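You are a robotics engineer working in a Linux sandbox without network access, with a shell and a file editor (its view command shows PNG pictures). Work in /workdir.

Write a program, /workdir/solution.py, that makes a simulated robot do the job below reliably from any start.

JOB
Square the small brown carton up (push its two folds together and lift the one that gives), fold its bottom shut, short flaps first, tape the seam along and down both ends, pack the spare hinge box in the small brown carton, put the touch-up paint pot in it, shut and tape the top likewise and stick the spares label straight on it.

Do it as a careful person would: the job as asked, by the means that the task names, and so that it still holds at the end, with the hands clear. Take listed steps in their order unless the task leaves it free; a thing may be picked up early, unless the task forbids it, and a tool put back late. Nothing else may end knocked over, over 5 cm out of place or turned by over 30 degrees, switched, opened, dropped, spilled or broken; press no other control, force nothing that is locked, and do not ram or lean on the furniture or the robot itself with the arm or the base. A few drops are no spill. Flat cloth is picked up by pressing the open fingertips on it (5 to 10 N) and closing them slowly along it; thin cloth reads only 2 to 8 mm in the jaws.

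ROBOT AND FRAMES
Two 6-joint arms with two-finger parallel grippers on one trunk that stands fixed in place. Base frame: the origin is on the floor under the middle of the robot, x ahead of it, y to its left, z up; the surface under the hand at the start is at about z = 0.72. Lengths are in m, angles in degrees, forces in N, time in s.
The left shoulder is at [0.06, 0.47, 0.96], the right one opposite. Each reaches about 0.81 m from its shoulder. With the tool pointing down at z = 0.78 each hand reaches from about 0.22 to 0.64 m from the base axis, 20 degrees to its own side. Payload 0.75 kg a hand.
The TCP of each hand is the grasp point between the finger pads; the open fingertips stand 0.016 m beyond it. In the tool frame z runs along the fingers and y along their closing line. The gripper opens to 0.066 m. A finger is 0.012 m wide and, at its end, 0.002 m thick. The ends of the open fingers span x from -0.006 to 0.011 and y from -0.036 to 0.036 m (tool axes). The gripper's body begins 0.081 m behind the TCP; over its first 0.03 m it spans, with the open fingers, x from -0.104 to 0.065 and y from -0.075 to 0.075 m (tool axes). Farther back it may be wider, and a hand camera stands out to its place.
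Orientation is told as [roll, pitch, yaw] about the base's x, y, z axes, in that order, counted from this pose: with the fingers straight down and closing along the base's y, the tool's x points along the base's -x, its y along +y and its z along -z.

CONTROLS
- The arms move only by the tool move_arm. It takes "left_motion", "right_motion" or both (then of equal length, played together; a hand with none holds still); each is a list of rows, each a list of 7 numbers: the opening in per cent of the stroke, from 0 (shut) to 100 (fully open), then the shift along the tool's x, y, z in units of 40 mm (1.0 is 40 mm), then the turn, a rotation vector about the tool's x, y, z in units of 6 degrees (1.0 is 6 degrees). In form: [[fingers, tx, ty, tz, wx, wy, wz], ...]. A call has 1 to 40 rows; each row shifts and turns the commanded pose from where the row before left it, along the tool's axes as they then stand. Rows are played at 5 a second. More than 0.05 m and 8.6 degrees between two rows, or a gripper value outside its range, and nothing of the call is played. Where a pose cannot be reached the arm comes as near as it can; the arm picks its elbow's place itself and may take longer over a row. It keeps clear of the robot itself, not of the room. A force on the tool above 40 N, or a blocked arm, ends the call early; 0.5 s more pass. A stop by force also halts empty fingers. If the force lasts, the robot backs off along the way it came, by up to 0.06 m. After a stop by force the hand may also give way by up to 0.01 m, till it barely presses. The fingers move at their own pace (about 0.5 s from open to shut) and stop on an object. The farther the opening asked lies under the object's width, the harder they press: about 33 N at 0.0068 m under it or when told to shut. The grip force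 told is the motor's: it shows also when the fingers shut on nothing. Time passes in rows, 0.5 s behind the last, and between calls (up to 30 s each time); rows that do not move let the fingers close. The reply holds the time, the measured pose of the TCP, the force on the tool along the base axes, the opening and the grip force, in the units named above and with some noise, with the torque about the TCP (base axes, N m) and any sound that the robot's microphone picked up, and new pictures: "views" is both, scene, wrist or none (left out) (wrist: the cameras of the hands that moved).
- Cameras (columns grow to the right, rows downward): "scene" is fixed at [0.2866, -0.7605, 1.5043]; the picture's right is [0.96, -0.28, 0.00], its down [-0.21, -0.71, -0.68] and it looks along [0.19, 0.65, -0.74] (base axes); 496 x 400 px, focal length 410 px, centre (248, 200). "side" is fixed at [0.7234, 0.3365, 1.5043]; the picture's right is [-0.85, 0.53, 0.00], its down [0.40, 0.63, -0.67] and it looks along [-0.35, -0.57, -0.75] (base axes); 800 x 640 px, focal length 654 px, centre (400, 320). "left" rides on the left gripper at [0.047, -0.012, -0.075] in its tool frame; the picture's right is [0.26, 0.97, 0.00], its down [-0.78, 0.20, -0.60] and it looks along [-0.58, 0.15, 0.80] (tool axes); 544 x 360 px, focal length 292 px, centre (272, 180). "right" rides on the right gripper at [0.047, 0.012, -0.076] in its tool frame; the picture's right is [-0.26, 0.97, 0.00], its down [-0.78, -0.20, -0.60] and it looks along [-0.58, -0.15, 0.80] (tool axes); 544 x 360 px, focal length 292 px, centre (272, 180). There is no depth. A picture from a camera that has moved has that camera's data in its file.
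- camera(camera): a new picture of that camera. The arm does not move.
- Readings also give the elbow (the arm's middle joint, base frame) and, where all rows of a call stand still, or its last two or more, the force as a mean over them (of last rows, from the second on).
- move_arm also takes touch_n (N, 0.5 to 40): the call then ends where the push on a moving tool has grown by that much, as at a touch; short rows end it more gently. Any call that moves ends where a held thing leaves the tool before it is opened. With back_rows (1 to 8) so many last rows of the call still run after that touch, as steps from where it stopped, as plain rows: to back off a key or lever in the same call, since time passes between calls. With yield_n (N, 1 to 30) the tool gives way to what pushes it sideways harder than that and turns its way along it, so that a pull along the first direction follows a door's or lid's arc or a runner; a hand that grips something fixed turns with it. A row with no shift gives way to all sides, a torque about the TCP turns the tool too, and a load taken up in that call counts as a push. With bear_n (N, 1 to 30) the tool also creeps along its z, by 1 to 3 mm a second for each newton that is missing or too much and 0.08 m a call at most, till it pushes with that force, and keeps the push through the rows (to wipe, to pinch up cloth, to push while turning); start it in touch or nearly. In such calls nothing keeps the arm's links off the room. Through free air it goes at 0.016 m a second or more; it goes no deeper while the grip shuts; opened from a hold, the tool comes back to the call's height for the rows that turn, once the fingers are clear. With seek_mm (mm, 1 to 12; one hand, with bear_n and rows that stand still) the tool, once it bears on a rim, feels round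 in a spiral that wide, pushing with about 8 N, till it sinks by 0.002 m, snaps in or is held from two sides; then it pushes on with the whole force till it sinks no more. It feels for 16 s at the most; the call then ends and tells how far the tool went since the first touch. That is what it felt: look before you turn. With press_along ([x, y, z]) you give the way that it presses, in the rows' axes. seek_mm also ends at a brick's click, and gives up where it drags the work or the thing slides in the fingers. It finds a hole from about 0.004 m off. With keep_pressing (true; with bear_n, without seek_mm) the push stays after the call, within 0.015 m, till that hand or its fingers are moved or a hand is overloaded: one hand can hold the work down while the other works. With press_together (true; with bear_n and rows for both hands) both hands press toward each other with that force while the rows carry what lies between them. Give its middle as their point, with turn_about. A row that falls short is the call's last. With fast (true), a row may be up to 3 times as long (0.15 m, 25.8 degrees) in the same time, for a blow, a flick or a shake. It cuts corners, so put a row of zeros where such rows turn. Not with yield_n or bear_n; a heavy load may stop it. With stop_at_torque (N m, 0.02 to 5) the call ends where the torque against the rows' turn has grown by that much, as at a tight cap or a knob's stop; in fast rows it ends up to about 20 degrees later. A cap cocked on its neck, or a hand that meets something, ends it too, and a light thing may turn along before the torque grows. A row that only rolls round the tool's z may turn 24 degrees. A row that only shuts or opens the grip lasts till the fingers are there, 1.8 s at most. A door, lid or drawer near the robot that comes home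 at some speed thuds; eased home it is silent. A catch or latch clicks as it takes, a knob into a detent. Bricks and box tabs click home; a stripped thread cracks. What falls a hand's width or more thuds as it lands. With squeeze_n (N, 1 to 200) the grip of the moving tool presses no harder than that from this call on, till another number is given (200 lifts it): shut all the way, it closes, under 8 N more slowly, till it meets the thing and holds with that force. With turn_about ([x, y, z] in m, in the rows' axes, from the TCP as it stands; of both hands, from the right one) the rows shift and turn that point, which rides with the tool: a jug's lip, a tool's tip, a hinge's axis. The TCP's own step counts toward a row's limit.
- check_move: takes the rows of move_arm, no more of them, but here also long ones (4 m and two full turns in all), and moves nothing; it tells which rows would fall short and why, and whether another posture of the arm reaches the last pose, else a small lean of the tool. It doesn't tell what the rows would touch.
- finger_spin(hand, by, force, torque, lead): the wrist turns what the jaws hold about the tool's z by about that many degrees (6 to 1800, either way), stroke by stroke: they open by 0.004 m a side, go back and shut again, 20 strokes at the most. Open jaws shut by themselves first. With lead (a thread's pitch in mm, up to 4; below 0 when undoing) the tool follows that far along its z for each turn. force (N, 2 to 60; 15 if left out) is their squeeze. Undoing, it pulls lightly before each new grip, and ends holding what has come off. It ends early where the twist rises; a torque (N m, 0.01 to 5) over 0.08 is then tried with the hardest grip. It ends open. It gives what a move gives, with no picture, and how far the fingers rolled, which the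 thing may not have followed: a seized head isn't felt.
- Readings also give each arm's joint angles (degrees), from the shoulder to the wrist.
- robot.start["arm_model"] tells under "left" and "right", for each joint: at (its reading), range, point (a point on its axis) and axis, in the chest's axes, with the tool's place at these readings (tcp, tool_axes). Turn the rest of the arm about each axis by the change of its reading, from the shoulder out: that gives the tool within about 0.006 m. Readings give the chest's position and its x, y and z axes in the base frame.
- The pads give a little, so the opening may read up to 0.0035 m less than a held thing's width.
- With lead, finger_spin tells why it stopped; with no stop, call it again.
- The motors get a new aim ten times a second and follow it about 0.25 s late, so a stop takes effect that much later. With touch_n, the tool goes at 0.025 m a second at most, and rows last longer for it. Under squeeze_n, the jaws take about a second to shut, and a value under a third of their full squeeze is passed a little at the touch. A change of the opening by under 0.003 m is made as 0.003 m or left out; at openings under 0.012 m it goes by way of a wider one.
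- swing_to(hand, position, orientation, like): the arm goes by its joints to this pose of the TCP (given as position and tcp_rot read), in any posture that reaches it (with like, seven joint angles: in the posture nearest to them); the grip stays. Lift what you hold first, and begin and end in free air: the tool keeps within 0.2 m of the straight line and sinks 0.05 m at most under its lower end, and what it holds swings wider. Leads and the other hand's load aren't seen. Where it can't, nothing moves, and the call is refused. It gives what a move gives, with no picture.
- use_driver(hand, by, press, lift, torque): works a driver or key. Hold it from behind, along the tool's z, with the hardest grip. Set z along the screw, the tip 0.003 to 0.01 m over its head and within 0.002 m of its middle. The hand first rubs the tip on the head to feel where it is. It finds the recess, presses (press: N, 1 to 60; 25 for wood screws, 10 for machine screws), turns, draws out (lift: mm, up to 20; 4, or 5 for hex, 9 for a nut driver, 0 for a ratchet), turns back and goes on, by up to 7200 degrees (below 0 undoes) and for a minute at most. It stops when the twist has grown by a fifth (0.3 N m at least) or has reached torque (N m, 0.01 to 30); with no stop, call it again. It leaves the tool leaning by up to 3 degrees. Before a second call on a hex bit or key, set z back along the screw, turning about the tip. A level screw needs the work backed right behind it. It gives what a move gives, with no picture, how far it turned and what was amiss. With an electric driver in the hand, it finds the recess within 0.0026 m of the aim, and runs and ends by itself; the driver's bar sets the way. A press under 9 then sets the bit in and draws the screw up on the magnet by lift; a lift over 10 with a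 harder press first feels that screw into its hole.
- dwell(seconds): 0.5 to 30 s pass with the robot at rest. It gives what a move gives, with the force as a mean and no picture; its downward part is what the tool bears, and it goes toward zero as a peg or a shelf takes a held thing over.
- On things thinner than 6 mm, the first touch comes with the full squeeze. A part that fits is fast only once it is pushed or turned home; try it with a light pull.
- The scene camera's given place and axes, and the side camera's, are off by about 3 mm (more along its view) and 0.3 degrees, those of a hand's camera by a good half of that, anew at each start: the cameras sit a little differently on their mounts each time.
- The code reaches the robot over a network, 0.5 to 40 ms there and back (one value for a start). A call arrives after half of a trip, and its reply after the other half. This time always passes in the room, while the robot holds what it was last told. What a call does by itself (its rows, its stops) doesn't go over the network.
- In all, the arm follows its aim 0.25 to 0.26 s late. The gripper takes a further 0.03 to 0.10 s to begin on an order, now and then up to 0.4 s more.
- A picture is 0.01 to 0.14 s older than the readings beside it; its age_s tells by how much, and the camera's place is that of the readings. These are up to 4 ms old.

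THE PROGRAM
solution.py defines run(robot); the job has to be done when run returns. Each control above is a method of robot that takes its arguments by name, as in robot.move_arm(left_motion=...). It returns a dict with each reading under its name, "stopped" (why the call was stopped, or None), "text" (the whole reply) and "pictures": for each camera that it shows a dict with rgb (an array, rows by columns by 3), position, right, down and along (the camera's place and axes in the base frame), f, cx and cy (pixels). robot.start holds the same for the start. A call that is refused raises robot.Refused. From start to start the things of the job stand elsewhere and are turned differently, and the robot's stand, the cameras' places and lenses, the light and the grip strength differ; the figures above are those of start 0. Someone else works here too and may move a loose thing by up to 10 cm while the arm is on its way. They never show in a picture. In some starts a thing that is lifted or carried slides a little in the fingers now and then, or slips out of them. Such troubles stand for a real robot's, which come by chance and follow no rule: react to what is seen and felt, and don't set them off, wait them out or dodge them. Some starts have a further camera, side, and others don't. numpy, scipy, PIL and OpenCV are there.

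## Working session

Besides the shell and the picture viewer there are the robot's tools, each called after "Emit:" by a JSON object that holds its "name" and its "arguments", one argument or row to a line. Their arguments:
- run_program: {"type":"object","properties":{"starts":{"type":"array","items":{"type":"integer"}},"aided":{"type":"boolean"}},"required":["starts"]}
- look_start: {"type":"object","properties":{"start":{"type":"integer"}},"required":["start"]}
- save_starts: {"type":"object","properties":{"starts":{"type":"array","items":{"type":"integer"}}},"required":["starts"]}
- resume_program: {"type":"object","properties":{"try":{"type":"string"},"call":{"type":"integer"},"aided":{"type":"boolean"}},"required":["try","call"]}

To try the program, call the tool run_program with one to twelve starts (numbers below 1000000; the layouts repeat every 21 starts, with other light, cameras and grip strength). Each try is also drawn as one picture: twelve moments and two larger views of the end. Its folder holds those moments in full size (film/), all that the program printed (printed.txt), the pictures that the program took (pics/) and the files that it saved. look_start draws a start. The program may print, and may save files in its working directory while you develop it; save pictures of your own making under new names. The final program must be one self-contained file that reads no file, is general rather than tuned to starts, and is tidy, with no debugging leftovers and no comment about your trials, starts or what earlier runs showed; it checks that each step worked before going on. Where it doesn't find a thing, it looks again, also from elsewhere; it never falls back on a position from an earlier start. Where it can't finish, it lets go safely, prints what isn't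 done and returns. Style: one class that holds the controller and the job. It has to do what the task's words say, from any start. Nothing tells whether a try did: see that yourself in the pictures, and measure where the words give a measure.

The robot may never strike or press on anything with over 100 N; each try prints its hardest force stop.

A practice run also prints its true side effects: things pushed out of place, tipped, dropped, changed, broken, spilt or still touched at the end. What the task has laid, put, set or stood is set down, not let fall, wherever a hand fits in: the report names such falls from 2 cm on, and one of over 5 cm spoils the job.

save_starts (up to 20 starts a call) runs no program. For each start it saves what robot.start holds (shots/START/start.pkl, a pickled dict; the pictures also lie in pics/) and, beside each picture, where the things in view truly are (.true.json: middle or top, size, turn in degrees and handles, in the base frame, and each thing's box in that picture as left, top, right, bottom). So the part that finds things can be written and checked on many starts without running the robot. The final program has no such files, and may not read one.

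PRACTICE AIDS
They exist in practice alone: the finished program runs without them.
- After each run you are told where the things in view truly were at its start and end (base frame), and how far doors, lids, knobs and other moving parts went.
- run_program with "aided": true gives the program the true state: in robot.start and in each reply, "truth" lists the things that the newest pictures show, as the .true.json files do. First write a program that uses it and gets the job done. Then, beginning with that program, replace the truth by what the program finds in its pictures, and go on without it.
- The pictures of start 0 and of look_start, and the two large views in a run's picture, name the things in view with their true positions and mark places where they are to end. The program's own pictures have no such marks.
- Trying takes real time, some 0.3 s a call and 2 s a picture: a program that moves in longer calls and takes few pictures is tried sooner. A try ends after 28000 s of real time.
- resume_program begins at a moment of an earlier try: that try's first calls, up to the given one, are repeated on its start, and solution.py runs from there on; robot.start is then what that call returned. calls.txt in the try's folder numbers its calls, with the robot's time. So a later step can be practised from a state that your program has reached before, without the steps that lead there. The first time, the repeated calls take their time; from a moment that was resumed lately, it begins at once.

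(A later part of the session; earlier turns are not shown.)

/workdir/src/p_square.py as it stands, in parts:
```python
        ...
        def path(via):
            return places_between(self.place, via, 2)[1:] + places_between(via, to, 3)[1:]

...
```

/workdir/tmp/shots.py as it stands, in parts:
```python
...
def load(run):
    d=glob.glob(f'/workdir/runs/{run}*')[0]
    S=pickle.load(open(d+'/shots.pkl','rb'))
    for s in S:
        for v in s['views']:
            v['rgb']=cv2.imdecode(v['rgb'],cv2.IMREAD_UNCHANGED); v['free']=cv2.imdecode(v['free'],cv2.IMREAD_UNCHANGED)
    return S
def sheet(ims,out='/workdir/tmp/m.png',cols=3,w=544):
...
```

```bash
cd /workdir && cat src/q_flaps.py src/r_tape.py
```

```text
    # ----- flaps

    def on_flap(self, place, side, along, radius, fold):
        """A point in the middle of the thickness of the left (side 1) or right (side -1) long flap."""
        return at(place, along, side * (SHORT / 2 + 0.0005 - radius * sind(fold)), self.rim + 0.001 + radius * cosd(fold))

    def flap_grip(self, hand, place, spread):
        """A hand's grip from above on the long flap on its side; spread moves it toward the hand's end."""
        a = axes(place)[0]
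        side, lean = (1, -30 - 160 * spread) if hand == 'left' else (-1, 15)
        return self.on_flap(place, side, -side * spread, 0.069, self.flaps[1 + side]), frame(-Z * cosd(lean) - a * sind(lean), x=-a)

    def grip_flaps(self, hands, spread, later=()):
        """Takes hold of the long flaps, in postures that last through the later places."""
        grips = {hand: self.flap_grip(hand, self.place, spread) for hand in hands}
        later = [{hand: self.flap_grip(hand, place, spread) for hand in hands} for place in later]
        self.travel(**ways(both(grips, backed, 0.07), grips, *later), grip={hand: OPEN for hand in hands})
        self.move(0.6, **grips)
        self.settle(*hands)
        self.fingers(**{hand: SHUT for hand in hands})
        return all(0.001 < self.opening(hand) < 0.008 for hand in hands)

    def working_place(self):
        """Where the standing carton is best folded and taped: the gun has room, and the arms reach, at both ends."""
        def guns(place):
            return [gun_at(place, along, self.rim - 0.043, slope)
                    for along, slope in ((LONG / 2 + 0.025, 102), (-LONG / 2 - 0.025, 34))]

        def bulk(place):
            return [balls_on(standing_panels(place, self.rim, np.zeros(4)))] + [
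                np.vstack([placed_balls(gun, GUN_BALLS), balls_at(compose(gun, GUN_GRASP), 0.02)]) for gun in guns(place)]

        def spare_reach(place):
            return min(elbow_bend('left', self.astride('left', place, 0.101, 0.003)) - 52,
                       *[elbow_bend('right', compose(gun, GUN_GRASP)) - 74 for gun in guns(place)])

        return self.roomiest(vec(0.36, -0.09, -30), bulk, np.arange(-2, 3) / 100, (-0.02, -0.01, 0, 0.01), (-4, 0, 4),
                             spare_reach)

    def turn_by_flaps(self, to):
        """Carries the standing carton by its long flaps, just clear of the table, to a place."""
        places = places_between(self.place, to, 6)
        spread = 0.075 if self.place[2] < -50 else 0.03
        if self.grip_flaps(HANDS, spread, places):
            stops = [{hand: shifted(self.flap_grip(hand, place, spread), Z * 0.008) for hand in HANDS} for place in places]
            self.move(0.5, **ways(*stops, both(stops[-1], shifted, -Z * 0.009)), rest=1)
            self.place = to
        self.let_go(*HANDS)

    def astride(self, hand, place, along, height, tilt=12):
        """A hand's fingers one behind the other over the carton's end on its side, from the short flap's hinge."""
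        end = -1 if hand == 'left' else 1
        point = at(place, end * along, end * 0.01 * (tilt < 20), self.rim - 0.003 + height)
        return fingertip(point, leaning(-axes(place)[1] * end, tilt))

    def fold_short_flaps(self):
        """Folds each short flap right down into the carton and pinches it against its wall: it then springs
        back only as far as level. The other hand holds the opposite end meanwhile."""
        def astride(hand, *stop):
            return self.astride(hand, self.place, *stop)

        def poses(hand):
            arc = [(0.153 - 0.052 * sind(fold) + 0.004 * cosd(fold), 0.058 * cosd(fold) + 0.003 * sind(fold))
                   for fold in (-25, 0, 25, 50, 70, 90)]
            return [astride(hand, *stop) for stop in [(0.175, 0.11, 28)] + arc + [(0.101, -0.05)]]

        over, on = astride('right', 0.122, 0.11), astride('right', 0.122, 0.025)
        self.travel(left=poses('left'), right=[over, on] + poses('right'), grip=dict(left=OPEN, right=OPEN))
        if self.flaps[3] < 15:
            self.move(0.7, right=on)
            self.fingers(right=SHUT)
        for hand in HANDS:
            if hand == 'right':
                self.fingers(right=OPEN)
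                self.move(0.8, right=[over, poses(hand)[0]])
            self.move(0.6, **{hand: poses(hand)[1:-1]})
            self.move(0.4, **{hand: poses(hand)[-1]})
            self.move(0.08, **{hand: astride(hand, 0.117, -0.052)}, grip={hand: 20}, gradually=True, rest=3)
        self.call('dwell', seconds=3)
        self.move(0.12, **{hand: astride(hand, 0.108, -0.05) for hand in HANDS}, grip=dict(left=OPEN, right=OPEN),
                  gradually=True)
        self.move(0.7, **{hand: [astride(hand, 0.108, 0.03), astride(hand, 0.12, 0.11, 28)] for hand in HANDS})
        self.flaps[1::2] = 92

    def folding(self, side, fold):
        """A hand's fingertips on the outside of the left (side 1) or right (side -1) long flap."""
        b = axes(self.place)[1]
        point = self.on_flap(self.place, side, -0.02 if side > 0 else 0.03, np.interp(fold, [0, 90], [0.068, 0.062]), fold)
        return fingertip(point + (b * side * cosd(fold) + Z * sind(fold)) * 0.003,
                         leaning(rot(Z, 35) @ b if side > 0 else -b, 42), x=-0.005 * np.clip((48 - fold) / 10, -1, 1))

    def fold_long_flap(self, hand):
        """Folds the long flap on a hand's side shut and keeps it down."""
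        side = 1 if hand == 'left' else -1
        arc = [self.folding(side, fold) for fold in np.linspace(min(self.flaps[1 + side], 60) - 22, 90, 7)]
        self.travel(**{hand: [shifted(arc[0], (Z + axes(self.place)[1] * side) * 0.02)] + arc},
                    grip={hand: SHUT if side > 0 else OPEN})
        inward = -axes(self.place)[1] * side
        # The left hand, which holds the other flap while the right one is folded, leans against the push.
        self.move(0.6, **{hand: arc[1]})
        self.move(0.5, **{hand: arc[2:4]}, push={'left': -inward * 4, hand: inward * 4})
        self.move(0.5, **{hand: arc[4:]}, push={'left': inward * 0, hand: -Z * 4})
        self.move(push={hand: -Z * 6}, rest=2)
        self.flaps[1 + side] = 90
        return self.pose(hand)[0][2] < arc[-1][0][2] + 0.012

    def hold_seam(self):
        """With both long flaps held down, the left hand takes them both over, near the near end."""
        a, b = axes(self.place)
        hold = fingertip(at(self.place, -0.07, 0, self.rim + 0.003), leaning(rot(Z, -45) @ -a, 40), x=0.005)
        self.move(0.7, left=[self.folding(1, 70), self.folding(1, 40), shifted(self.folding(1, 30), Z * 0.04 + b * 0.02)],
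                  push=dict(left=b * 0))
        self.move(0.8, left=shifted(hold, Z * 0.08 + b * 0.02), grip=dict(left=OPEN))
        self.move(0.5, left=[shifted(hold, Z * 0.04 + b * 0.01), hold], push=dict(left=-Z * 5), rest=2)
        self.move(0.6, right=[self.folding(-1, 70), shifted(self.folding(-1, 70), (Z - b) * 0.06)], push=dict(right=b * 0))

    def shut_flaps(self):
        """Folds the upper flaps, the short ones first. The left hand ends holding them down."""
        to = self.working_place()
        for _ in range(5):
            if norm(at(self.place) - at(to)) < 0.02 and abs(self.place[2] - to[2]) < 6:
                break
            self.turn_by_flaps(to)
            self.see_carton(*HANDS)
        else:
            raise RuntimeError('the carton cannot be turned by its flaps')
        for _ in range(4):
            self.fold_short_flaps()
            self.see_carton(*HANDS)
            if min(self.flaps[1::2]) > 85:
                break
        else:
            raise RuntimeError('the short flaps do not stay down')
        if not self.grip_flaps(['left'], 0.02):
            raise RuntimeError('the left flap cannot be held')
        if not self.fold_long_flap('right'):
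            raise RuntimeError('the right flap does not shut')
        self.let_go('left')
        self.see_carton('left')
        if not self.fold_long_flap('left'):
            raise RuntimeError('the left flap does not shut')
        self.hold_seam()
        self.see_carton('right')

    # ----- tape

    def hoisting(self, place):
        """Poses that raise the gun by its handle till it hangs nose down. Held level, it would turn in the fingers."""
        def way(roll):
            poses = []
            for pitch in (0, 12, 25, 38, 50):
                R = rot(Z, place[2]) @ rot(Y, pitch) @ rot(X, roll * min(pitch / 18, 1))
                handle = at(place, *GUN_GRASP[0][:2], GUN_HEIGHT + GUN_GRASP[0][2] + 0.012 + 0.21 * sind(pitch))
                poses.append(compose((handle - R @ GUN_GRASP[0], R), inverse(self.in_hand)))
            return poses

        def room(poses):
            return max([self.room('right', q, poses) for q in ik_all('right', *poses[0])], default=-99)

        return max(map(way, (0, 10, -10, 20, -20)), key=lambda poses: min(room(poses), 25))

    def take_gun(self):
        for _ in range(4):
            self.find('gun', 'right')
            place = self.things['gun']
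            grasp = compose((at(place, height=GUN_HEIGHT), rot(Z, place[2])), GUN_GRASP)
            self.in_hand = inverse(GUN_GRASP)
            hoist = self.hoisting(place)
            self.travel(right=[shifted(grasp, Z * 0.07), grasp] + hoist, grip=dict(right=80), rest=2)
            if not self.see_thing('gun', [self.look('right')]) or norm(at(self.things['gun']) - at(place)) > 0.012:
                continue
            self.move(0.6, right=grasp)
            self.settle('right')
            self.fingers(right=SHUT)
            if 0.016 < self.opening('right') < 0.028:
                self.hold_gun(compose(inverse(self.pose('right')), (at(place, height=GUN_HEIGHT), rot(Z, place[2]))))
                self.move(0.6, right=hoist)
                return
            self.let_go('right')
        raise RuntimeError('the tape gun cannot be taken')

    def hold_gun(self, in_hand):
        self.in_hand, self.held['right'] = in_hand, 'gun'
        self.load['right'] = 5.4, in_hand[0] + in_hand[1] @ X * 0.01
        self.point['right'] = in_hand[0] + in_hand[1] @ ROLLER
        self.carried['right'] = placed_balls(in_hand, GUN_BALLS)
        self.blocks.pop('gun', None)

    def put_gun_back(self):
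        place = self.things['gun']
        way = self.hoisting(place)[::-1]
        rest = shifted(way[-1], -Z * 0.012)
        self.travel(right=way, speed=0.8)
        self.move(0.5, right=way)
        self.load['right'] = 0.0, np.zeros(3)
        self.move(0.2, right=rest, rest=2)
        self.fingers(right=80)
        self.carried['right'], self.point['right'], self.held['right'] = NOTHING, Z * TIP, None
        self.note('gun', place)
        self.move(0.6, right=shifted(rest, Z * 0.07))

    def roller(self):
        """Where the gun's roller is, in the carton's axes and from the middle of its top."""
        p, R = self.pose('right')
        return rot(Z, -self.place[2]) @ (p + R @ self.point['right'] - at(self.place, height=self.rim + 0.002))

    def rolling(self, along, height, slope, aside=0.0):
        gun = gun_at(moved(self.place, 0, aside), along, self.rim + 0.002 + height, slope)
        return compose(gun, inverse(self.in_hand))

    def tape_seam(self):
        """Runs the gun up the far end, along the seam and down the near end, and cuts the tape there."""
        (a, b), r, end, aside = axes(self.place), ROLLER_RADIUS, LONG / 2 + CARD, [0.0]

        def roll_to(stops, force, speed=0.3, **options):
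            self.move(speed, right=[self.rolling(*stop, aside[0]) for stop in stops], push=dict(right=force), **options)
            aside[0] = np.clip(aside[0] - 0.6 * self.roller()[1], -0.012, 0.012)
            return 'snap' in self.reply['text']

        def catch_up():
            lag = self.goal['right'][0] - self.joints('right')[0]
            self.trim['right'][0] = np.clip(self.trim['right'][0] + 0.8 * lag, -3, 3)

        self.see_gun_in_hand()
        steep = next((slope for slope in (104, 101, 98) if elbow_bend('right', self.rolling(end + r, -0.03, slope)) > 70), 95)
        self.travel(right=[self.rolling(*stop) for stop in ((end + 0.04, 0.03, 90), (end + 0.03, -0.04, steep), (0, r, 75),
                                                            (-end - r, -0.05, 35))], speed=0.8, rest=2)
        self.see_gun_in_hand()
        self.move(0.5, right=self.rolling(end + 0.03, -0.04, steep))
        self.settle('right')
        print('steep', steep, self.goal['right'].round())
        roll_to([(end + r, -0.04, steep)], a * 0)
        roll_to([(end + r, -0.04, steep)], -a * 5.5, rest=5)
        roll_to([(end + r, 0, steep)], -a * 5.5)
        low = np.clip(-self.roller()[2], 0, 0.015)
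        roll_to([(end + r * 0.8, r * 0.6 + low, steep - 4), (end + r * 0.3, r + low + 0.002, steep - 8)], -a * 2.5, 0.15)
        roll_to([(end - 0.006, r + low, 84)], -a)
        roll_to([(end - 0.008, r, 80)], -Z * 9 - a, rest=2)
        roll_to([(end - 0.04, r, 78)], -Z * 11 - a)
        # The roller now keeps the flaps down: the left hand makes way and holds the carton beside the seam.
        hold = fingertip(at(self.place, 0, 0.062, self.rim + 0.002), leaning(rot(Z, 30) @ b, 45), x=0.005)
        self.shift('left', Z * 0.025, 0.3, push=dict(left=a * 0))
        self.move(0.6, left=shifted(hold, Z * 0.025), grip=dict(left=SHUT))
        self.move(0.3, left=hold)
        self.move(push=dict(left=-Z * 9), rest=3)
        for along, slope, force in ((0.04, 78, 11), (0, 78, 11), (-0.04, 75, 11), (-0.08, 60, 10), (-0.105, 45, 8)):
            catch_up()
            roll_to([(along, r, slope)], -Z * force - a)
        catch_up()
        roll_to([(-end + 0.004, r, 37)], -Z * 7 - a, 0.2)
        roll_to([(-end - r * 0.8, r * 0.5, 35), (-end - r - 0.002, -0.008, 34)], -Z * 3 - a, 0.15)
        self.trim['right'][0] = 0
        roll_to([(-end - r, -0.01, 34)], a * 5.5 - Z * 3, 0.2, rest=4)
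        roll_to([(-end - r, -0.05, 34)], a * 5.5 - Z * 2, 0.2)
        for slope in (43, 48, 53, 58, 64):
            if roll_to([(-end - r, -0.05, slope)], a * 5.5, 0.4, rest=1):
                break
        roll_to([(-end - 0.04, -0.04, slope), (-end - 0.06, 0.08, 60)], a * 0, 0.45)
        self.move(0.5, left=[shifted(hold, Z * 0.03), shifted(hold, Z * 0.1 + b * 0.06)], push=dict(left=a * 0))

    def shut_and_tape(self):
        self.shut_flaps()
        self.take_gun()
        self.tape_seam()
        self.put_gun_back()
        self.see_carton(*HANDS)
        self.keep('tape', self.look_at(at(self.place, height=self.rim - 0.02),
                                       dict(left=[vec(-0.22, 0.16, 0.25)], right=[vec(0.22, -0.2, 0.25)])))

    # ----- turning over

    def turn_over(self):
        """Turns the carton, end over end, onto its taped bottom."""
        half = SHORT / 2 + 0.002

        def stop(place, height, roll):
            b = axes(place)[1]
            return at(place, height=height), b, rot(b, roll) @ -Z, 12 * cosd(roll)

        def bulk(height, roll, rim):
            return lambda place: [balls_on(standing_panels(place, rim, np.zeros(4))),
                                  self.pinched_bulk(stop(place, height, roll), half + 0.02)]

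        xs, ys, headings = (-0.03, -0.015, 0), (-0.02, 0, 0.02), (0, 8, 16)
        start = self.roomiest(vec(0.355, -0.08, -4), bulk(0.128, 0, HIGH_RIM), xs, ys, headings)
        end = self.roomiest(vec(0.36, -0.085, -4), bulk(0.061, 180, LOW_RIM), xs, ys, headings)
        for _ in range(3):
            self.slide(start, 90, half, HIGH_RIM - 0.07)
            self.see_carton(*HANDS)
            if norm(at(self.place) - at(start)) < 0.015 and abs(self.place[2] - start[2]) < 7:
                break
        high = vec(0.36, -0.08, 0)
        stops = [stop(self.place, 0.128, 0), stop(self.place, 0.145, 0)]
        stops += [stop(high, 0.2, roll) for roll in range(0, 181, 30)] + [stop(end, 0.09, 180), stop(end, 0.061, 180)]
        self.pinch_and_turn(stops, half, 10)
        self.place, self.rim, self.flaps = end, LOW_RIM, np.zeros(4)
```

```bash
cd /workdir && cat src/s_pack.py dev/dev.py dev/x.py mk.py; cat tmp/shots.py tmp/S.py; ls runs/072_start10 runs/072_start10/film
```

```text
    # ----- packing

    def pack(self, name):
        """Sets the box down on the right of the carton's floor, or the pot on the left: there the short
        flaps pass them."""
        side, height = (-1, 0.039) if name == 'box' else (1, 0.05)
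        b = axes(self.place)[1]
        steps = (zip((0.005, 0.015, 0.036, 0.038), (10, 17, 28, 28)) if name == 'box'
                 else zip((0.015, 0.02, 0.042, 0.044), (28,) * 4))
        way_in = [(at(self.place, 0, side * across, height + up), leaning(-b * side, tilt))
                  for (across, tilt), up in zip(steps, (0.22, 0.165, 0.09, 0.006))]
        inside = self.posture('right', way_in)
        for _ in range(4):
            self.find(name, 'right')
            place, choices = self.things[name], []
            towards = (place[2], place[2] + 180) if name == 'box' else (90, -90)
            for toward, (tilt, above) in itertools.product(towards, ((28, 28), (23, 15), (33, 45))):
                way = [(at(place, height=height + up), leaning(rot(Z, toward) @ X, lean))
                       for up, lean in ((0.08, above), (0, tilt), (0.1, above))]
                choices += [(min(self.room('right', q, way[1:]), 12) + 200 * min(self.clearance('right', q), 0.02)
                             - abs(tilt - 28) / 2 - np.abs(q[3:] - inside[3:]).max() / 100, q, way)
                            for q in ik_all('right', *way[0])]
            _, q, way = max(choices, key=lambda choice: choice[0])
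            self.travel(right=self.solve('right', way[0], q), grip=dict(right=OPEN), rest=2)
            if not self.see_thing(name, [self.look('right')]) or norm(at(self.things[name]) - at(place)) > 0.006:
                continue
            self.move(0.6, right=way[1])
            self.settle('right')
            self.fingers(right=SHUT, squeeze_n=15)
            if 0.046 < self.opening('right') < 0.056:
                break
            self.fingers(right=OPEN, squeeze_n=200)
            self.move(0.7, right=way[0])
        else:
            raise RuntimeError(f'the {name} cannot be taken')
        self.held['right'] = name
        del self.blocks[name]
        self.keep(name + ' held', [self.look('right')])
        self.move(0.6, right=way[2])
        self.carried['right'] = np.array([(0, 0, 0.02, 0.055)])
        self.travel(right=way_in, speed=0.8)
        self.carried['right'] = NOTHING
        self.settle('right')
        self.keep(name + ' held', [self.look('right'), self.look('left'), self.look('scene')])
        self.move(0.4, right=way_in[1:])
        self.fingers(right=OPEN, squeeze_n=200)
        self.held['right'] = None
        del self.things[name]
        self.move(0.6, right=way_in[2::-1])

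    # ----- the label

    @staticmethod
    def nipping(point, along, tilt, flip):
        """The left fingers, one above the other, on the end of a label that runs off along a direction."""
        return fingertip(point, frame(along * cosd(tilt) - Z * sind(tilt), x=np.cross(Z, along) * flip))

    def take_label(self):
        """Peels the label off its feeder by the end that stands out. Returns which way round the hand is."""
        self.find('feeder', 'left')
        place, choices = self.things['feeder'], []
        along, end = axes(place)[1], at(place, 0, -0.044, 0.078)
        for flip in (1, -1):
            way = [self.nipping(end + along * ahead + Z * up, along, 28, flip) for ahead, up in
                   ((-0.05, 0.005), (0, 0), (0.002, 0.02), (0.01, 0.045), (0.025, 0.075), (0.035, 0.1), (0.03, 0.13))]
            choices += [(min(self.room('left', q, way[1:]), 20) + 100 * min(self.clearance('left', q), 0.05), q, way, flip)
                        for q in ik_all('left', *way[0])]
        _, q, way, flip = max(choices, key=lambda choice: choice[0])
        self.travel(left=self.solve('left', way[0], q), grip=dict(left=45))
        self.settle('left')
        self.see_thing('feeder', [self.look('left')])
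        self.move(0.3, left=way[1])
        self.settle('left')
        self.fingers(left=SHUT)
        self.held['left'] = 'label'
        self.move(0.3, left=way[2:])
        self.keep('label held', self.look_at(self.aim('left')[0] + along * 0.05 - Z * 0.04,
                                             dict(right=[vec(0, -0.3, 0.2), vec(0.08, -0.3, 0.25)])) + [self.look('left')])
        return flip

    def stick_label(self, flip):
        """Lays the label on the left long flap, in line with the seam, and presses it down all over."""
        (a, b), top = axes(self.place), self.rim + 0.0025

        def laying(along, height, tilt):
            return self.nipping(at(self.place, along, 0.043, top + height), a, tilt, flip)

        def dab(along, across, height=0.0):
            return fingertip(at(self.place, along, 0.043 + across, top + height), leaning(rot(Z, 25) @ -b, 35), x=0.005)

        arc = [laying(0.057 - 0.101 * cosd(rise), 0.101 * sind(rise) + 0.001, tilt)
               for rise, tilt in ((28, 15), (20, 16), (12, 20), (6, 26), (3.5, 29))]
        self.carried['left'] = np.array([(0, 0, 0.06, 0.045), (0, 0, 0.1, 0.04)])
        self.travel(left=[shifted(arc[0], Z * 0.04)] + arc, speed=0.7)
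        self.settle('left')
        self.carried['left'] = NOTHING
        self.move(0.3, left=arc)
        self.travel(right=[dab(0.025, 0, 0.05), dab(0.025, 0), dab(-0.05, 0)], grip=dict(right=SHUT))
        self.move(0.4, right=dab(0.025, 0))
        self.move(push=dict(right=-Z * 6), rest=2)
        self.move(0.2, left=laying(-0.044, 0.01, 29), grip=dict(left=20), rest=2)
        self.move(0.2, left=laying(-0.075, 0.014, 29))
        self.move(0.5, left=laying(-0.1, 0.07, 29))
        self.withdraw('left')
        self.move(0.4, right=dab(0.025, 0, 0.015), push=dict(right=a * 0))
        for along, across in ((0, 0), (-0.025, 0), (-0.047, -0.022), (-0.047, 0.022), (0.047, 0.022), (0.047, -0.022)):
            self.move(0.6, right=[dab(along, across, 0.015), dab(along, across, 0.002)])
            self.move(0.3, right=dab(along, across), push=dict(right=-Z * 5), rest=3)
            self.move(0.4, right=dab(along, across, 0.015), push=dict(right=a * 0))
        self.shift('right', Z * 0.06)
        self.held['left'] = None


import pickle, base64, traceback, copy, time
np.set_printoptions(precision=3,suppress=True,linewidth=200)
NAMES=dict(box='spare hinge box',pot='touch-up paint pot',gun='red tape gun',feeder='spares label',leaflet='carton leaflet')
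def I(v,k=1): return '['+' '.join(str(int(round(x*k))) for x in v)+']'
def PL(p): return I((p[0]*1000,p[1]*1000,p[2]))
class Dev(Job):
    def __init__(s,robot):
        s.T={}; s.n=0; s.states={}; s.shots=[]; s.log=[]; s.trace=open('trace.txt','w'); s.dry=type(robot).__name__=='R'
        Job.__init__(s,robot)
        if STATE: s.__dict__.update(pickle.loads(base64.b64decode(STATE)))
        s.truth(robot.start)
    def truth(s,r):
        for t in r.get('truth') or []: s.T[t['name'].replace('small brown carton','C')]=t
    def snap(s): s.states[s.n]=pickle.dumps({k:v for k,v in s.__dict__.items() if k not in('robot','reply','states','views','shots','log','trace','dry')})
    def where(s):
        f=[f for f in traceback.extract_stack() if f.name not in('call','play','move','shift','travel','swing','settle','fingers','look','where','look_at','carton_views','<listcomp>','see_carton','roll_to','see_thing','let_go')]
        return f'{f[-1].name}:{f[-1].lineno}'
    def call(s,control,**kw):
        r=Job.call(s,control,**kw); s.n+=1; s.truth(r)
        if control=='move_arm': s.log.append({h:(s.command[h],s.joints(h),s.force(h),vec(*r[h+'_torque']),h in s.unsure or bool(r['stopped']),s.load[h][0],s.goal[h],s.way[h],s.trim[h],s.press[h],s.where()) for h in HANDS})
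        if r['stopped']: print(f'#{s.n} STOP',s.where(),r['stopped'][:90])
        for l in r['text'].split('\n'):
            if 'joints allow' in l: print(f'#{s.n} TEXT',l[:200],file=s.trace)
            elif l.split(':')[0] not in KNOWN and not l.startswith(('left_','right_','stopped')):
                print(f'#{s.n} TEXT',l[:200],file=s.trace)
                if 'rip' not in l and 'snap' not in l: print(f'#{s.n} TEXT',s.where(),l[:120])
        if control=='move_arm' and not s.dry:
            e=lambda h:h[0].upper()+I(s.pose(h)[0]-s.aim(h)[0],1000)+I(s.force(h)) if h+'_motion' in kw else ''
            print(f'#{s.n}',s.where(),s.brief(),*map(e,HANDS),s.extra(),file=s.trace)
        s.snap(); return r
    def roomiest(s,best,bulk,*a):
        if len(a)>3: p=Job.roomiest(s,best,bulk,*a); print('spare',round(a[3](p)),file=None if s.dry else s.trace)
        p=Job.roomiest(s,best,bulk,*a); f=traceback.extract_stack()[-2]; print('room',f.name,PL(p),I([s.gap([b]) for b in bulk(p)],1000),file=None if s.dry else s.trace); return p
    def brief(s):
        T=s.T; C=T.get('C')
        if not C or 'C left wall' not in T: return ''
        return f"C{I(C['centre'],1000)} {C['yaw']:.0f} t{C['tilt']:.0f} w{T['C left wall']['now']:.0f}"
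    def play(s,*a,**k):
        ok=Job.play(s,*a,**k); s.snap()
        if s.dry:
            for h,qs in a[0].items():
                if len(qs) and min(q[2] for q in qs)<52 and 'vantage' not in s.where() and 'survey' not in s.where() and 'see_' not in s.where(): print('WARN q3',h,round(min(q[2] for q in qs)),s.where())
        return ok
    def pic(s,*names):
        for n in names: s.call('camera',camera=n)
    def keep(s,kind,views,**more):
        if s.dry: return
        V=[{k:(cv2.imencode('.png',v[k])[1] if k in('rgb','free') else v[k]) for k in v if k!='features'} for v in views]
        st={k:copy.deepcopy(s.__dict__.get(k)) for k in('place','shear','lying','rim','flaps','things','error')}
        s.shots.append(dict(kind=kind,n=s.n,views=V,T=copy.deepcopy(s.T),state=st,**more))
    def true_thing(s,name):
        t=s.T[NAMES[name]]; return vec(*t['centre'][:2],t['yaw']+(180 if name=='leaflet' and False else 0))
    def true_carton(s):
        T=s.T; C=T['C']; shear=T['C left wall']['now']
        if C['tilt']<30 or C['tilt']>150: return dict(lying=True,place=vec(*C['centre'][:2],wrap(C['yaw']+90)),shear=shear)
        g=lambda k:vec(*T['C '+k]['centre']); l,r=g('left wall'),g('right wall'); m=(l+r)/2
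        a=(r-l)*vec(1,1,0); sign=1 if a[0]-a[1]>0 else -1; a=a*sign
        up='bottom' if g('back bottom flap')[2]>g('back top flap')[2] else 'top'
        side=lambda k:(g('back wall')-m)@np.cross(Z,a)>0
        order=['back' if not side(0) else 'front','left' if sign>0 else 'right','back' if side(0) else 'front','right' if sign>0 else 'left']
        return dict(lying=False,place=vec(*m[:2],heading(a)),shear=shear,rim=HIGH_RIM if m[2]>.82 else LOW_RIM,flaps=vec(*[T[f'C {k} {up} flap']['now'] for k in order]))
    def see_all(s):
        views=s.survey()
        if not s.dry: print('cal',s.calibrate(views),*[s.error[h][6:12].round(1) for h in HANDS])
        s.__dict__.update(s.true_carton()); s.note_carton()
        for n in NAMES:
            if NAMES[n] in s.T: s.note(n,s.true_thing(n))
        s.keep('survey',views); s.snap()
    def see_carton(s,*hands):
        s.note_carton(); views=s.carton_views(hands)
        if not s.dry:
            s.keep('carton',views); guess=s.place; t=s.true_carton()
            if t['lying']!=s.lying: raise RuntimeError('fell '+s.brief())
            s.__dict__.update(t); print(f'#{s.n}',s.where(),PL(s.place),'off',PL(s.place-guess),round(s.shear),'' if s.lying else I(s.flaps))
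            for n in list(s.things):
                p=s.true_thing(n)
                if norm((p-s.things[n])[:2])>.004: print('  moved',n,PL(p-s.things[n])); s.note(n,p)
        elif not s.lying: s.flaps=s.flaps*1.
        s.note_carton(); s.snap()
    def see_thing(s,name,views):
        s.keep(name,views); s.note(name,s.true_thing(name)); return True
    def true_in_hand(s):
        g=s.T['red tape gun']; ce=vec(*g['centre']); hd=vec(*g['handles'][0]); p,R=s.pose('right'); v=-R[:,1]
        u=unit(ce-hd-v*.017); v=unit(v-u*(u@v)); return compose(inverse((p,R)),(ce,np.column_stack([u,v,np.cross(u,v)])))
    def see_gun_in_hand(s):
        if s.dry:
            import os
            s.hold_gun(compose((np.zeros(3),rot(Y,float(os.environ.get('DROOP',0)))),inverse(GUN_GRASP))); return
        v=[s.look('right')]; h=s.true_in_hand(); s.keep('gun held',v,in_hand=h); s.hold_gun(h); s.snap()
        print(f'#{s.n} gun in hand',I(inverse(h)[0],1000),'GAM',round(np.degrees(np.arcsin(h[1][2,0]))))
    def extra(s):
        if 'lying' not in s.__dict__ or s.lying or 'C right wall' not in s.T: return ''
        try: t=s.true_carton()
        except KeyError: return ''
        if t['lying']: return ''
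        out=PL(t['place'])+I(t['flaps']); loc=lambda p:I(rot(Z,-t['place'][2])@(p-at(t['place'],height=t['rim']+.0022)),1000)
        if s.held.get('right')=='gun':
            g=s.T['red tape gun']; ce=vec(*g['centre']); hd=vec(*g['handles'][0]); p,R=s.pose('right'); v=-R[:,1]
            u=unit(ce-hd-v*.017); v=unit(v-u*(u@v)); Rg=np.column_stack([u,v,np.cross(u,v)])
            out+=' roller'+loc(ce+Rg@ROLLER)+' inhand'+I(R.T@(ce-p)-s.in_hand[0],1000)+I(R.T@(hd-p)-s.in_hand[0]-s.in_hand[1]@vec(-.094,-.017,0),1000)
        elif s.held.get('right'):
            g=s.T[NAMES[s.held['right']]]; ce=vec(*g['centre']); p,R=s.pose('right'); out+=' at'+loc(ce)+' inhand'+I(R.T@(ce-p),1000)+f" t{g['tilt']}"
        if s.held.get('left'):
            g=s.T['spares label']; ce=vec(*g['centre']); p,R=s.pose('left'); out+=' label'+loc(ce)+' inhand'+I(R.T@(ce-p),1000)+f" y{g['yaw']} t{g['tilt']}"
        return out
KNOWN={'stops so far','time_s','chest position','chest axes','taken'}
def run(robot):
    c=Dev(robot)
    try: experiment(c)
    except Exception as e: print('ERROR',[f'{f.name}:{f.lineno}' for f in traceback.extract_tb(e.__traceback__)[1:]],repr(e))
    pickle.dump(c.states,open('states.pkl','wb')); pickle.dump(c.shots,open('shots.pkl','wb')); c.trace.close(); pickle.dump(c.log,open('log.pkl','wb'))
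def experiment(c):
    c.see_all(); c.square_up(); c.stand_up(); c.see_carton(*HANDS)
    c.shut_and_tape(); c.turn_over(); c.see_carton(*HANDS)
    c.pack('box'); c.see_carton(*HANDS); c.pack('pot'); c.see_carton(*HANDS)
    c.shut_and_tape(); f=c.take_label(); c.see_carton('right'); c.stick_label(f); c.see_carton(*HANDS); c.withdraw(*HANDS)
#!/usr/bin/env python3
"""mk.py exp1.py [exp2.py ...] [@try:call]  -> solution.py (dev build)"""
import sys,glob,pickle,base64
src=''.join(open(f).read() for f in sorted(glob.glob('/workdir/src/[a-y]_*.py')))
state=None; files=[]
for a in sys.argv[1:]:
    if a[0]=='@':
        t,n=a[1:].split(':'); d=glob.glob(f'/workdir/runs/{t}*')[0]
        state=base64.b64encode(pickle.load(open(d+'/states.pkl','rb'))[int(n)]).decode(); print(d)
    else: files.append(a)
out=src+f'\nSTATE={state!r}\n'+open('/workdir/dev/dev.py').read()+''.join(open(f).read() for f in files)
compile(out,'solution.py','exec'); open('/workdir/solution.py','w').write(out)
import pickle,glob,cv2,numpy as np
def load(run):
    d=glob.glob(f'/workdir/runs/{run}*')[0]
    S=pickle.load(open(d+'/shots.pkl','rb'))
    for s in S:
        for v in s['views']:
            v['rgb']=cv2.imdecode(v['rgb'],cv2.IMREAD_UNCHANGED); v['free']=cv2.imdecode(v['free'],cv2.IMREAD_UNCHANGED)
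    return S
def sheet(ims,out='/workdir/tmp/m.png',cols=3,w=544):
    ims=[cv2.resize(i,(w,int(i.shape[0]*w/i.shape[1])),interpolation=cv2.INTER_AREA if w<i.shape[1] else cv2.INTER_CUBIC) for i in ims]
    rows=[]
    for k in range(0,len(ims),cols):
        r=ims[k:k+cols]; h=max(i.shape[0] for i in r)
        r=[np.pad(i,((0,h-i.shape[0]),(0,0),(0,0))) for i in r]+[np.zeros((h,w,3),np.uint8)]*(cols-len(r))
        rows.append(np.hstack(r))
    cv2.imwrite(out,np.vstack(rows)[:,:,::-1])
import importlib.util,numpy as np,glob,types,sys
np.set_printoptions(precision=3,suppress=True,linewidth=200)
sys.path.insert(0,'/workdir/dev')
exec(''.join(open(f).read() for f in sorted(glob.glob('/workdir/src/[a-y]_*.py'))))
runs/072_start10:
calls.txt
film
film.png
log.pkl
pics
printed.txt
shots.pkl
solution.py
states.pkl
trace.txt

runs/072_start10/film:
00_0s.png
01_70s.png
02_120s.png
03_226s.png
04_374s.png
05_492s.png
06_591s.png
07_651s.png
08_774s.png
09_901s.png
10_932s.png
11_994s.png
```

View /workdir/runs/072_start10/film.png

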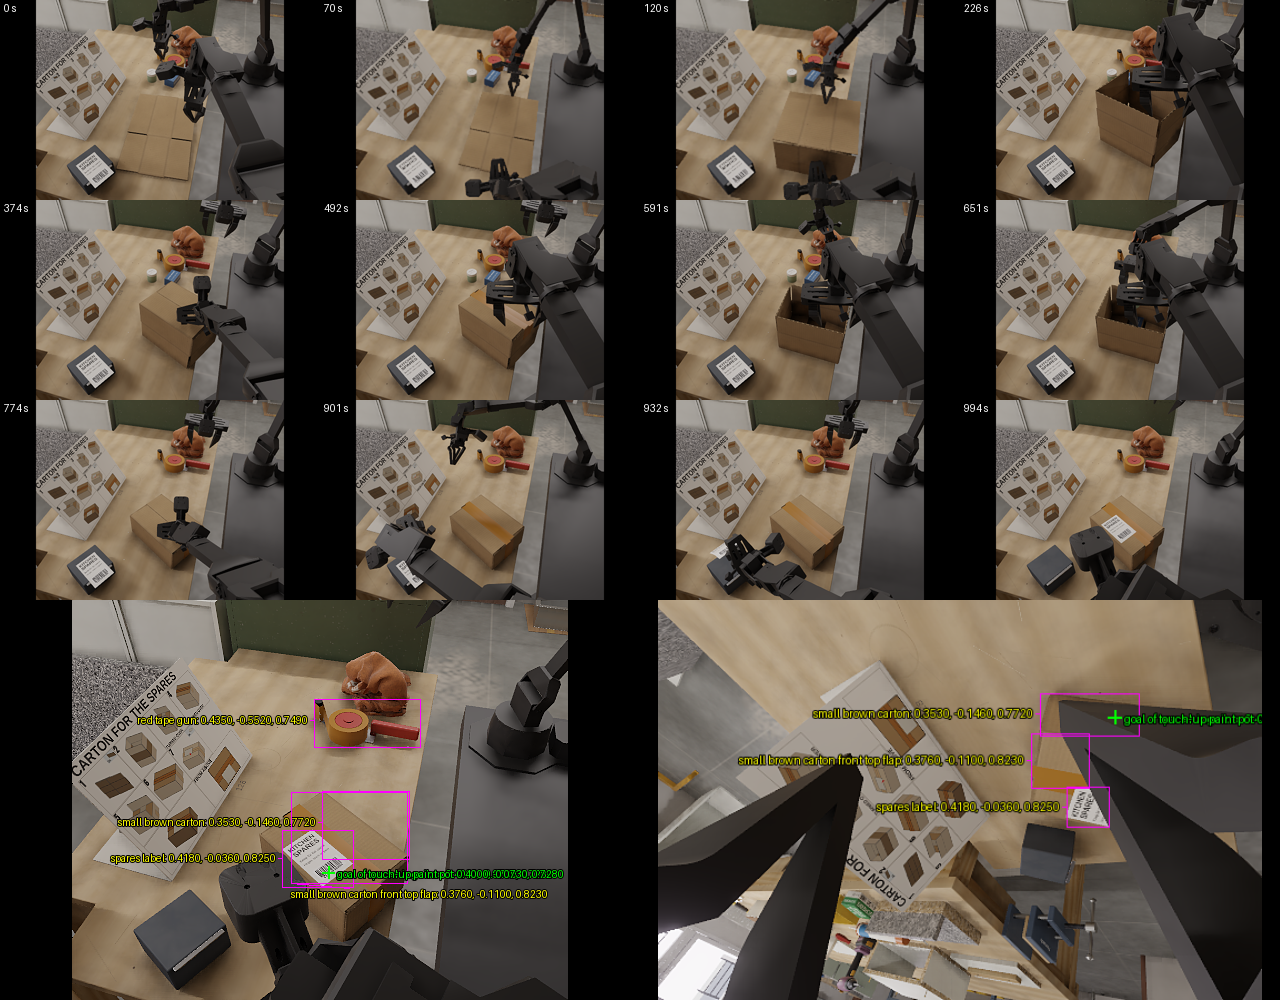

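```bash
cd /workdir && cat runs/072_start10/printed.txt | head -90
```

```text
cal 2945 [ 0.1  0.1 -0.3 -0.3  0.6 -2.8] [ 1.4  0.1 -0.  -4.1  0.5 -4.5]
#38 square_up:1041 [335 -56 2] off [0 4 2] 2 
  top C[340 -46 723] -87 t0 w79 [-2 4 12] [-5 -8 6]
#65 square_up:1041 [338 -46 2] off [3 2 0] 14 
#88 square_up:1041 [332 -53 3] off [-6 -10 1] 91 
#110 experiment:1660 [352 -69 -90] off [-8 1 0] 89 [0 0 0 0]
#125 shut_flaps:1259 [344 -80 -18] off [4 0 12] 79 [1 -1 0 0]
#139 shut_flaps:1259 [342 -76 -31] off [2 4 -1] 79 [0 -1 0 0]
#145 STOP fold_short_flaps:1212 stopped in row 5 (left hand): the force on the tool passed its limit at 40 N (the readings
#146 STOP fold_short_flaps:1213 stopped in row 26 (left hand): the force on the tool passed its limit at 40 N (the reading
#151 STOP fold_short_flaps:1213 stopped in row 8 (right hand): the held thing left the tool; the commanded pose is now the
#161 shut_flaps:1264 [332 -103 -29] off [-9 -27 1] 88 [-3 74 0 100]
#171 STOP fold_short_flaps:1213 stopped in row 9 (right hand): the held thing left the tool; the commanded pose is now the
#181 shut_flaps:1264 [334 -99 -28] off [1 4 1] 88 [-3 113 1 113]
#199 shut_flaps:1274 [350 -86 -27] off [16 13 2] 88 [91 108 1 107]
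#213 shut_flaps:1278 [350 -89 -26] off [0 -3 1] 88 [91 108 91 106]
#227 gun in hand [-46 -19 -6] GAM 41
#230 gun in hand [-47 -18 -2] GAM 41
steep 104 [ 14.  25.  73.  54.  62. -53.]
#269 shut_and_tape:1401 [351 -82 -26] off [1 7 0] 88 [91 106 91 106]
#285 turn_over:1424 [360 -77 -4] off [5 3 0] 88 [91 106 91 106]
#310 experiment:1661 [370 -81 -3] off [10 4 1] 88 [0 0 1 0]
#337 experiment:1662 [370 -81 -3] off [0 0 0] 88 [0 0 1 0]
#366 experiment:1662 [370 -81 -3] off [0 0 0] 88 [0 0 0 0]
#381 shut_flaps:1259 [381 -86 -33] off [1 4 1] 88 [0 0 0 0]
#388 STOP fold_short_flaps:1213 stopped in row 8 (left hand): the held thing left the tool; the commanded pose is now the 
#393 STOP fold_short_flaps:1213 stopped in row 8 (right hand): the held thing left the tool; the commanded pose is now the
#403 shut_flaps:1264 [383 -91 -33] off [2 -5 0] 88 [0 103 2 99]
#420 shut_flaps:1274 [399 -80 -32] off [16 11 1] 88 [90 103 1 99]
#434 shut_flaps:1278 [399 -80 -33] off [0 -1 0] 88 [90 103 91 99]
#447 gun in hand [-44 -20 -7] GAM 39
#450 gun in hand [-44 -17 -2] GAM 39
steep 104 [ 13.  32.  78.  62.  50. -63.]
#487 shut_and_tape:1401 [398 -77 -32] off [-1 3 1] 88 [90 103 91 99]
  moved gun [1 4 -1]
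#516 experiment:1663 [398 -77 -32] off [0 0 0] 88 [90 103 91 99]
  moved feeder [17 -12 0]
#552 experiment:1663 [397 -72 -32] off [-1 5 -1] 88 [90 103 91 99]
  moved feeder [-186 -192 -3]
```

```bash
cd /workdir && cat > tmp/v1.py <<'E'
import sys; sys.path.insert(0,'tmp')
from shots import *
S=load('072_start10')
for i,s in enumerate(S): print(i,s['kind'],s['n'],[v['name'] for v in s['views']] if len(s['views'])<6 else len(s['views']),end=' | ')
ims=[v['rgb'] for s in S if s['kind']=='tape' for v in s['views']]+[v['rgb'] for v in S[-1]['views']]
sheet(ims,cols=3,w=544)
E
python3 tmp/v1.py
```

```text
0 survey 25 17 | 1 carton 38 ['left', 'right', 'scene'] | 2 carton 65 ['left', 'right', 'scene'] | 3 carton 88 ['left', 'right', 'scene'] | 4 carton 110 ['left', 'right', 'scene'] | 5 carton 125 ['left', 'right', 'scene'] | 6 carton 139 ['left', 'right', 'scene'] | 7 carton 161 ['left', 'right', 'scene'] | 8 carton 181 ['left', 'right', 'scene'] | 9 carton 199 ['left', 'scene', 'left'] | 10 carton 213 ['right', 'scene', 'right'] | 11 gun 218 ['right', 'scene', 'right'] | 12 gun 220 ['right'] | 13 gun held 227 ['right'] | 14 gun held 230 ['right'] | 15 carton 269 ['left', 'right', 'scene'] | 16 tape 274 ['left', 'right', 'scene'] | 17 carton 285 ['left', 'right', 'scene'] | 18 carton 310 ['left', 'right', 'scene'] | 19 box 315 ['right', 'scene', 'right'] | 20 box 317 ['right'] | 21 box held 323 ['right'] | 22 box held 329 ['right', 'left', 'scene'] | 23 carton 337 ['left', 'right', 'scene'] | 24 pot 342 ['right', 'scene', 'right'] | 25 pot 344 ['right'] | 26 pot held 350 ['right'] | 27 pot held 358 ['right', 'left', 'scene'] | 28 carton 366 ['left', 'right', 'scene'] | 29 carton 381 ['left', 'right', 'scene'] | 30 carton 403 ['left', 'right', 'scene'] | 31 carton 420 ['left',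 'scene', 'left'] | 32 carton 434 ['right', 'scene', 'right'] | 33 gun 439 ['right', 'scene', 'right'] | 34 gun 441 ['right'] | 35 gun held 447 ['right'] | 36 gun held 450 ['right'] | 37 carton 487 ['left', 'right', 'scene'] | 38 tape 492 ['left', 'right', 'scene'] | 39 feeder 497 ['left', 'scene', 'left'] | 40 feeder 502 ['left'] | 41 label held 511 ['right', 'scene', 'left'] | 42 carton 516 ['right', 'scene', 'right'] | 43 carton 552 ['left', 'right', 'scene'] | 
```

View /workdir/tmp/m.png

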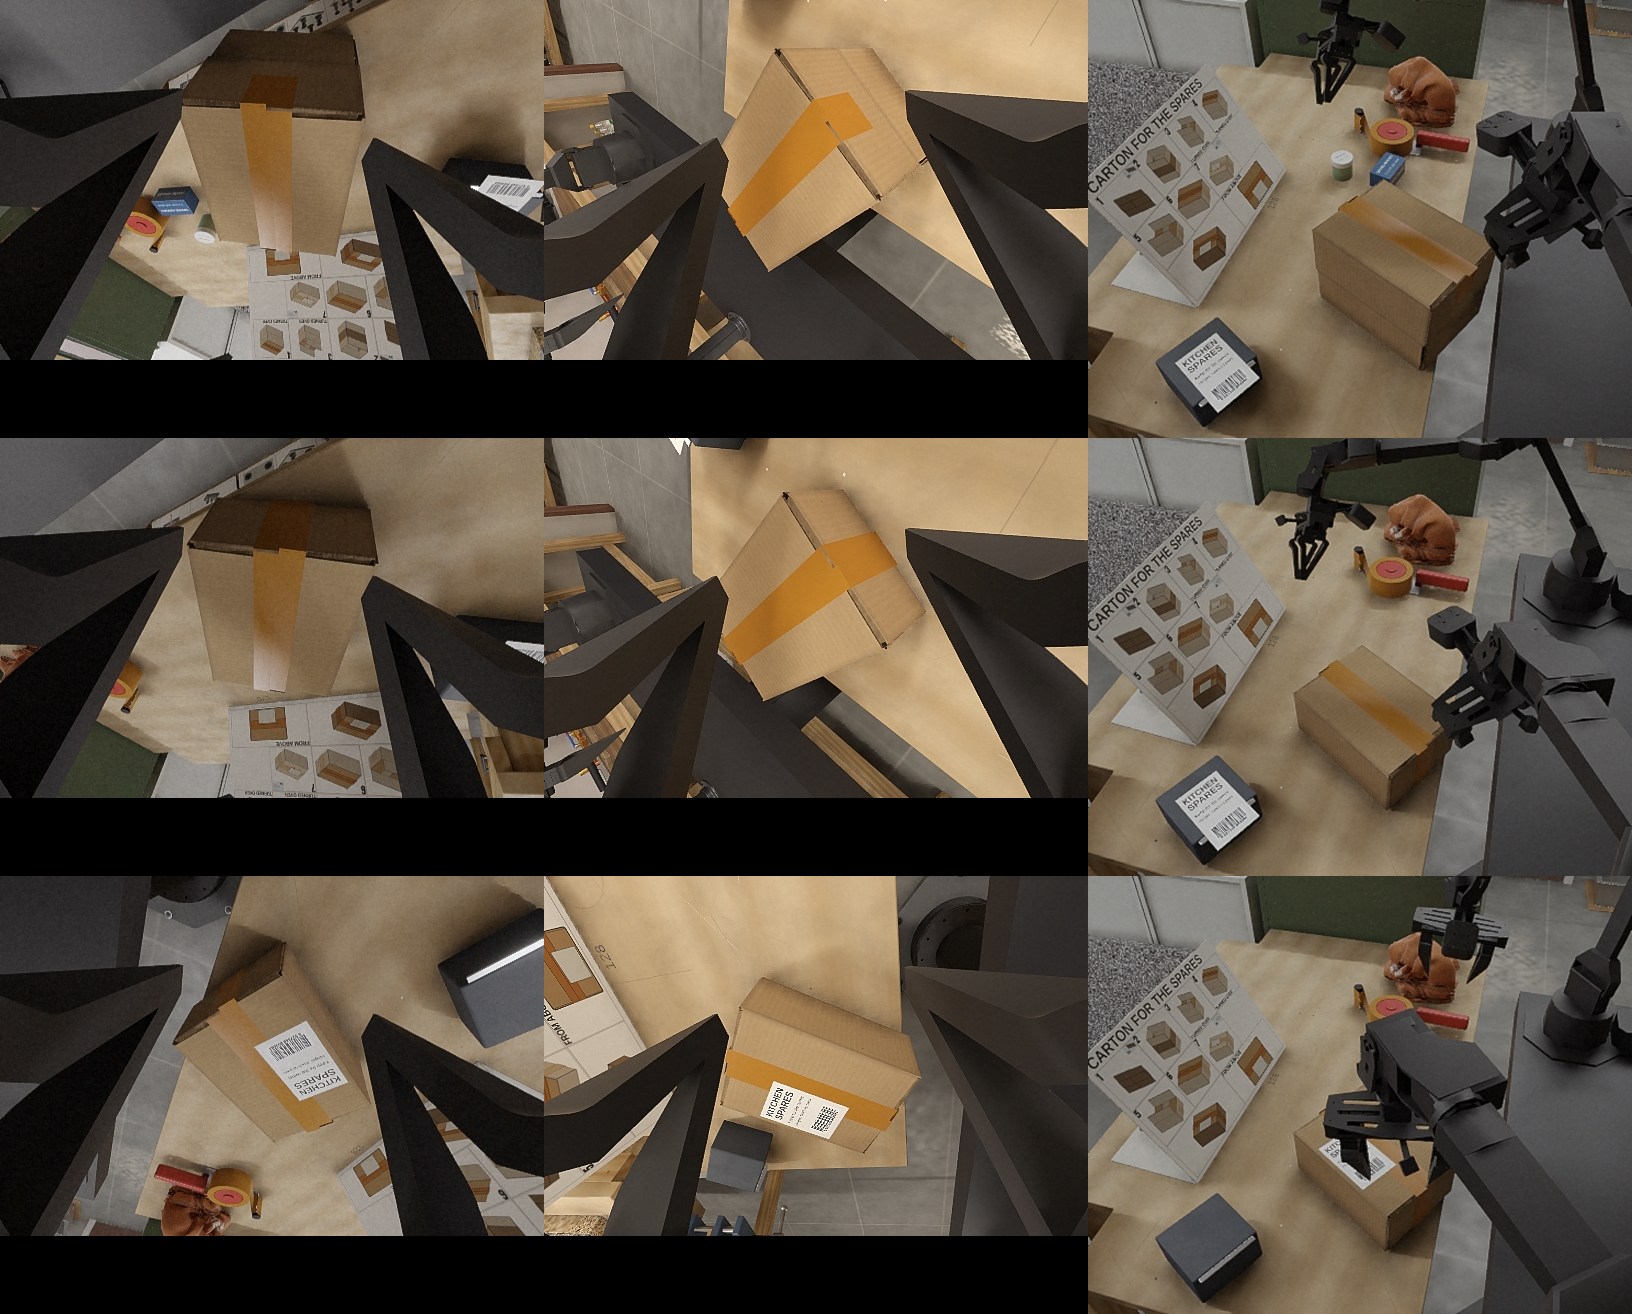

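```bash
cd /workdir && tail -8 runs/072_start0/trace.txt | cut -c1-260; python3 - <<'E'
import pickle,numpy as np
np.set_printoptions(precision=0,suppress=True,linewidth=200)
L=pickle.load(open('runs/072_start0/log.pkl','rb'))
for l in L[-3:]: r=l['right']; print(r[1],r[6],r[-1])
E
tail -3 runs/072_start0/calls.txt | cut -c1-200; grep -c . runs/072_start*/calls.txt; grep -h "BRANCH\|REFUSED" runs/07*/printed.txt | head; grep -h "joints allow" runs/072*/trace.txt | cut -c1-220 | head
```

```text
#279 experiment:1661 C[347 -172 772] -169 t90 w88  R[1 1 -1][0 -2 -1] [326 -88 12][0 0 0 1]
#283 TEXT right joints allow a turn about the tool's z of: [180.0, -160.0]
#283 find:864 C[347 -172 772] -169 t90 w88  R[0 3 -4][-2 0 2] [326 -88 12][0 0 0 1]
#286 TEXT right joints allow a turn about the tool's z of: [220.0, -120.0]
#286 find:864 C[347 -172 772] -169 t90 w88  R[1 1 -3][-8 3 0] [326 -88 12][0 0 0 1]
#288 TEXT right hand out of reach, approached as far as the arm can: row 14 (row 14: the arm can't take that pose from this posture; short by 0.009 m and 3.0 degrees)
#288 TEXT right joints allow a turn about the tool's z of: [210.0, -330.0]
#288 pack:1456 C[347 -172 772] -169 t90 w88  R[27 -53 3][7 -1 -4] [326 -88 12][0 0 0 1]
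[  4.   1. 110.   1.  87. -11.] [  4.   1. 110.   1.  87. -11.] find:864
[-21.  29.  81.  12. 111. -47.] [-21.  29.  81.  11. 111. -47.] find:864
[ -4.   8. 138. -34.   1.  12.] [ -2.   7. 149. -35. -21.  17.] pack:1456
286 521.5 s move_arm
287 521.5 s camera
288 525.1 s move_arm
runs/072_start0/calls.txt:288
runs/072_start10/calls.txt:554
runs/072_start5/calls.txt:123
#1 TEXT left joints allow a turn about the tool's z of: [170.0, -170.0]
#1 TEXT right joints allow a turn about the tool's z of: [80.0, -260.0]
#4 TEXT left joints allow a turn about the tool's z of: [160.0, -180.0]
#4 TEXT right joints allow a turn about the tool's z of: [150.0, -200.0]
#7 TEXT left joints allow a turn about the tool's z of: [120.0, -220.0]
#7 TEXT right joints allow a turn about the tool's z of: [110.0, -230.0]
#10 TEXT left joints allow a turn about the tool's z of: [100.0, -240.0]
#10 TEXT right joints allow a turn about the tool's z of: [160.0, -180.0]
#14 TEXT left joints allow a turn about the tool's z of: [180.0, -170.0]
#14 TEXT right joints allow a turn about the tool's z of: [200.0, -140.0]
```

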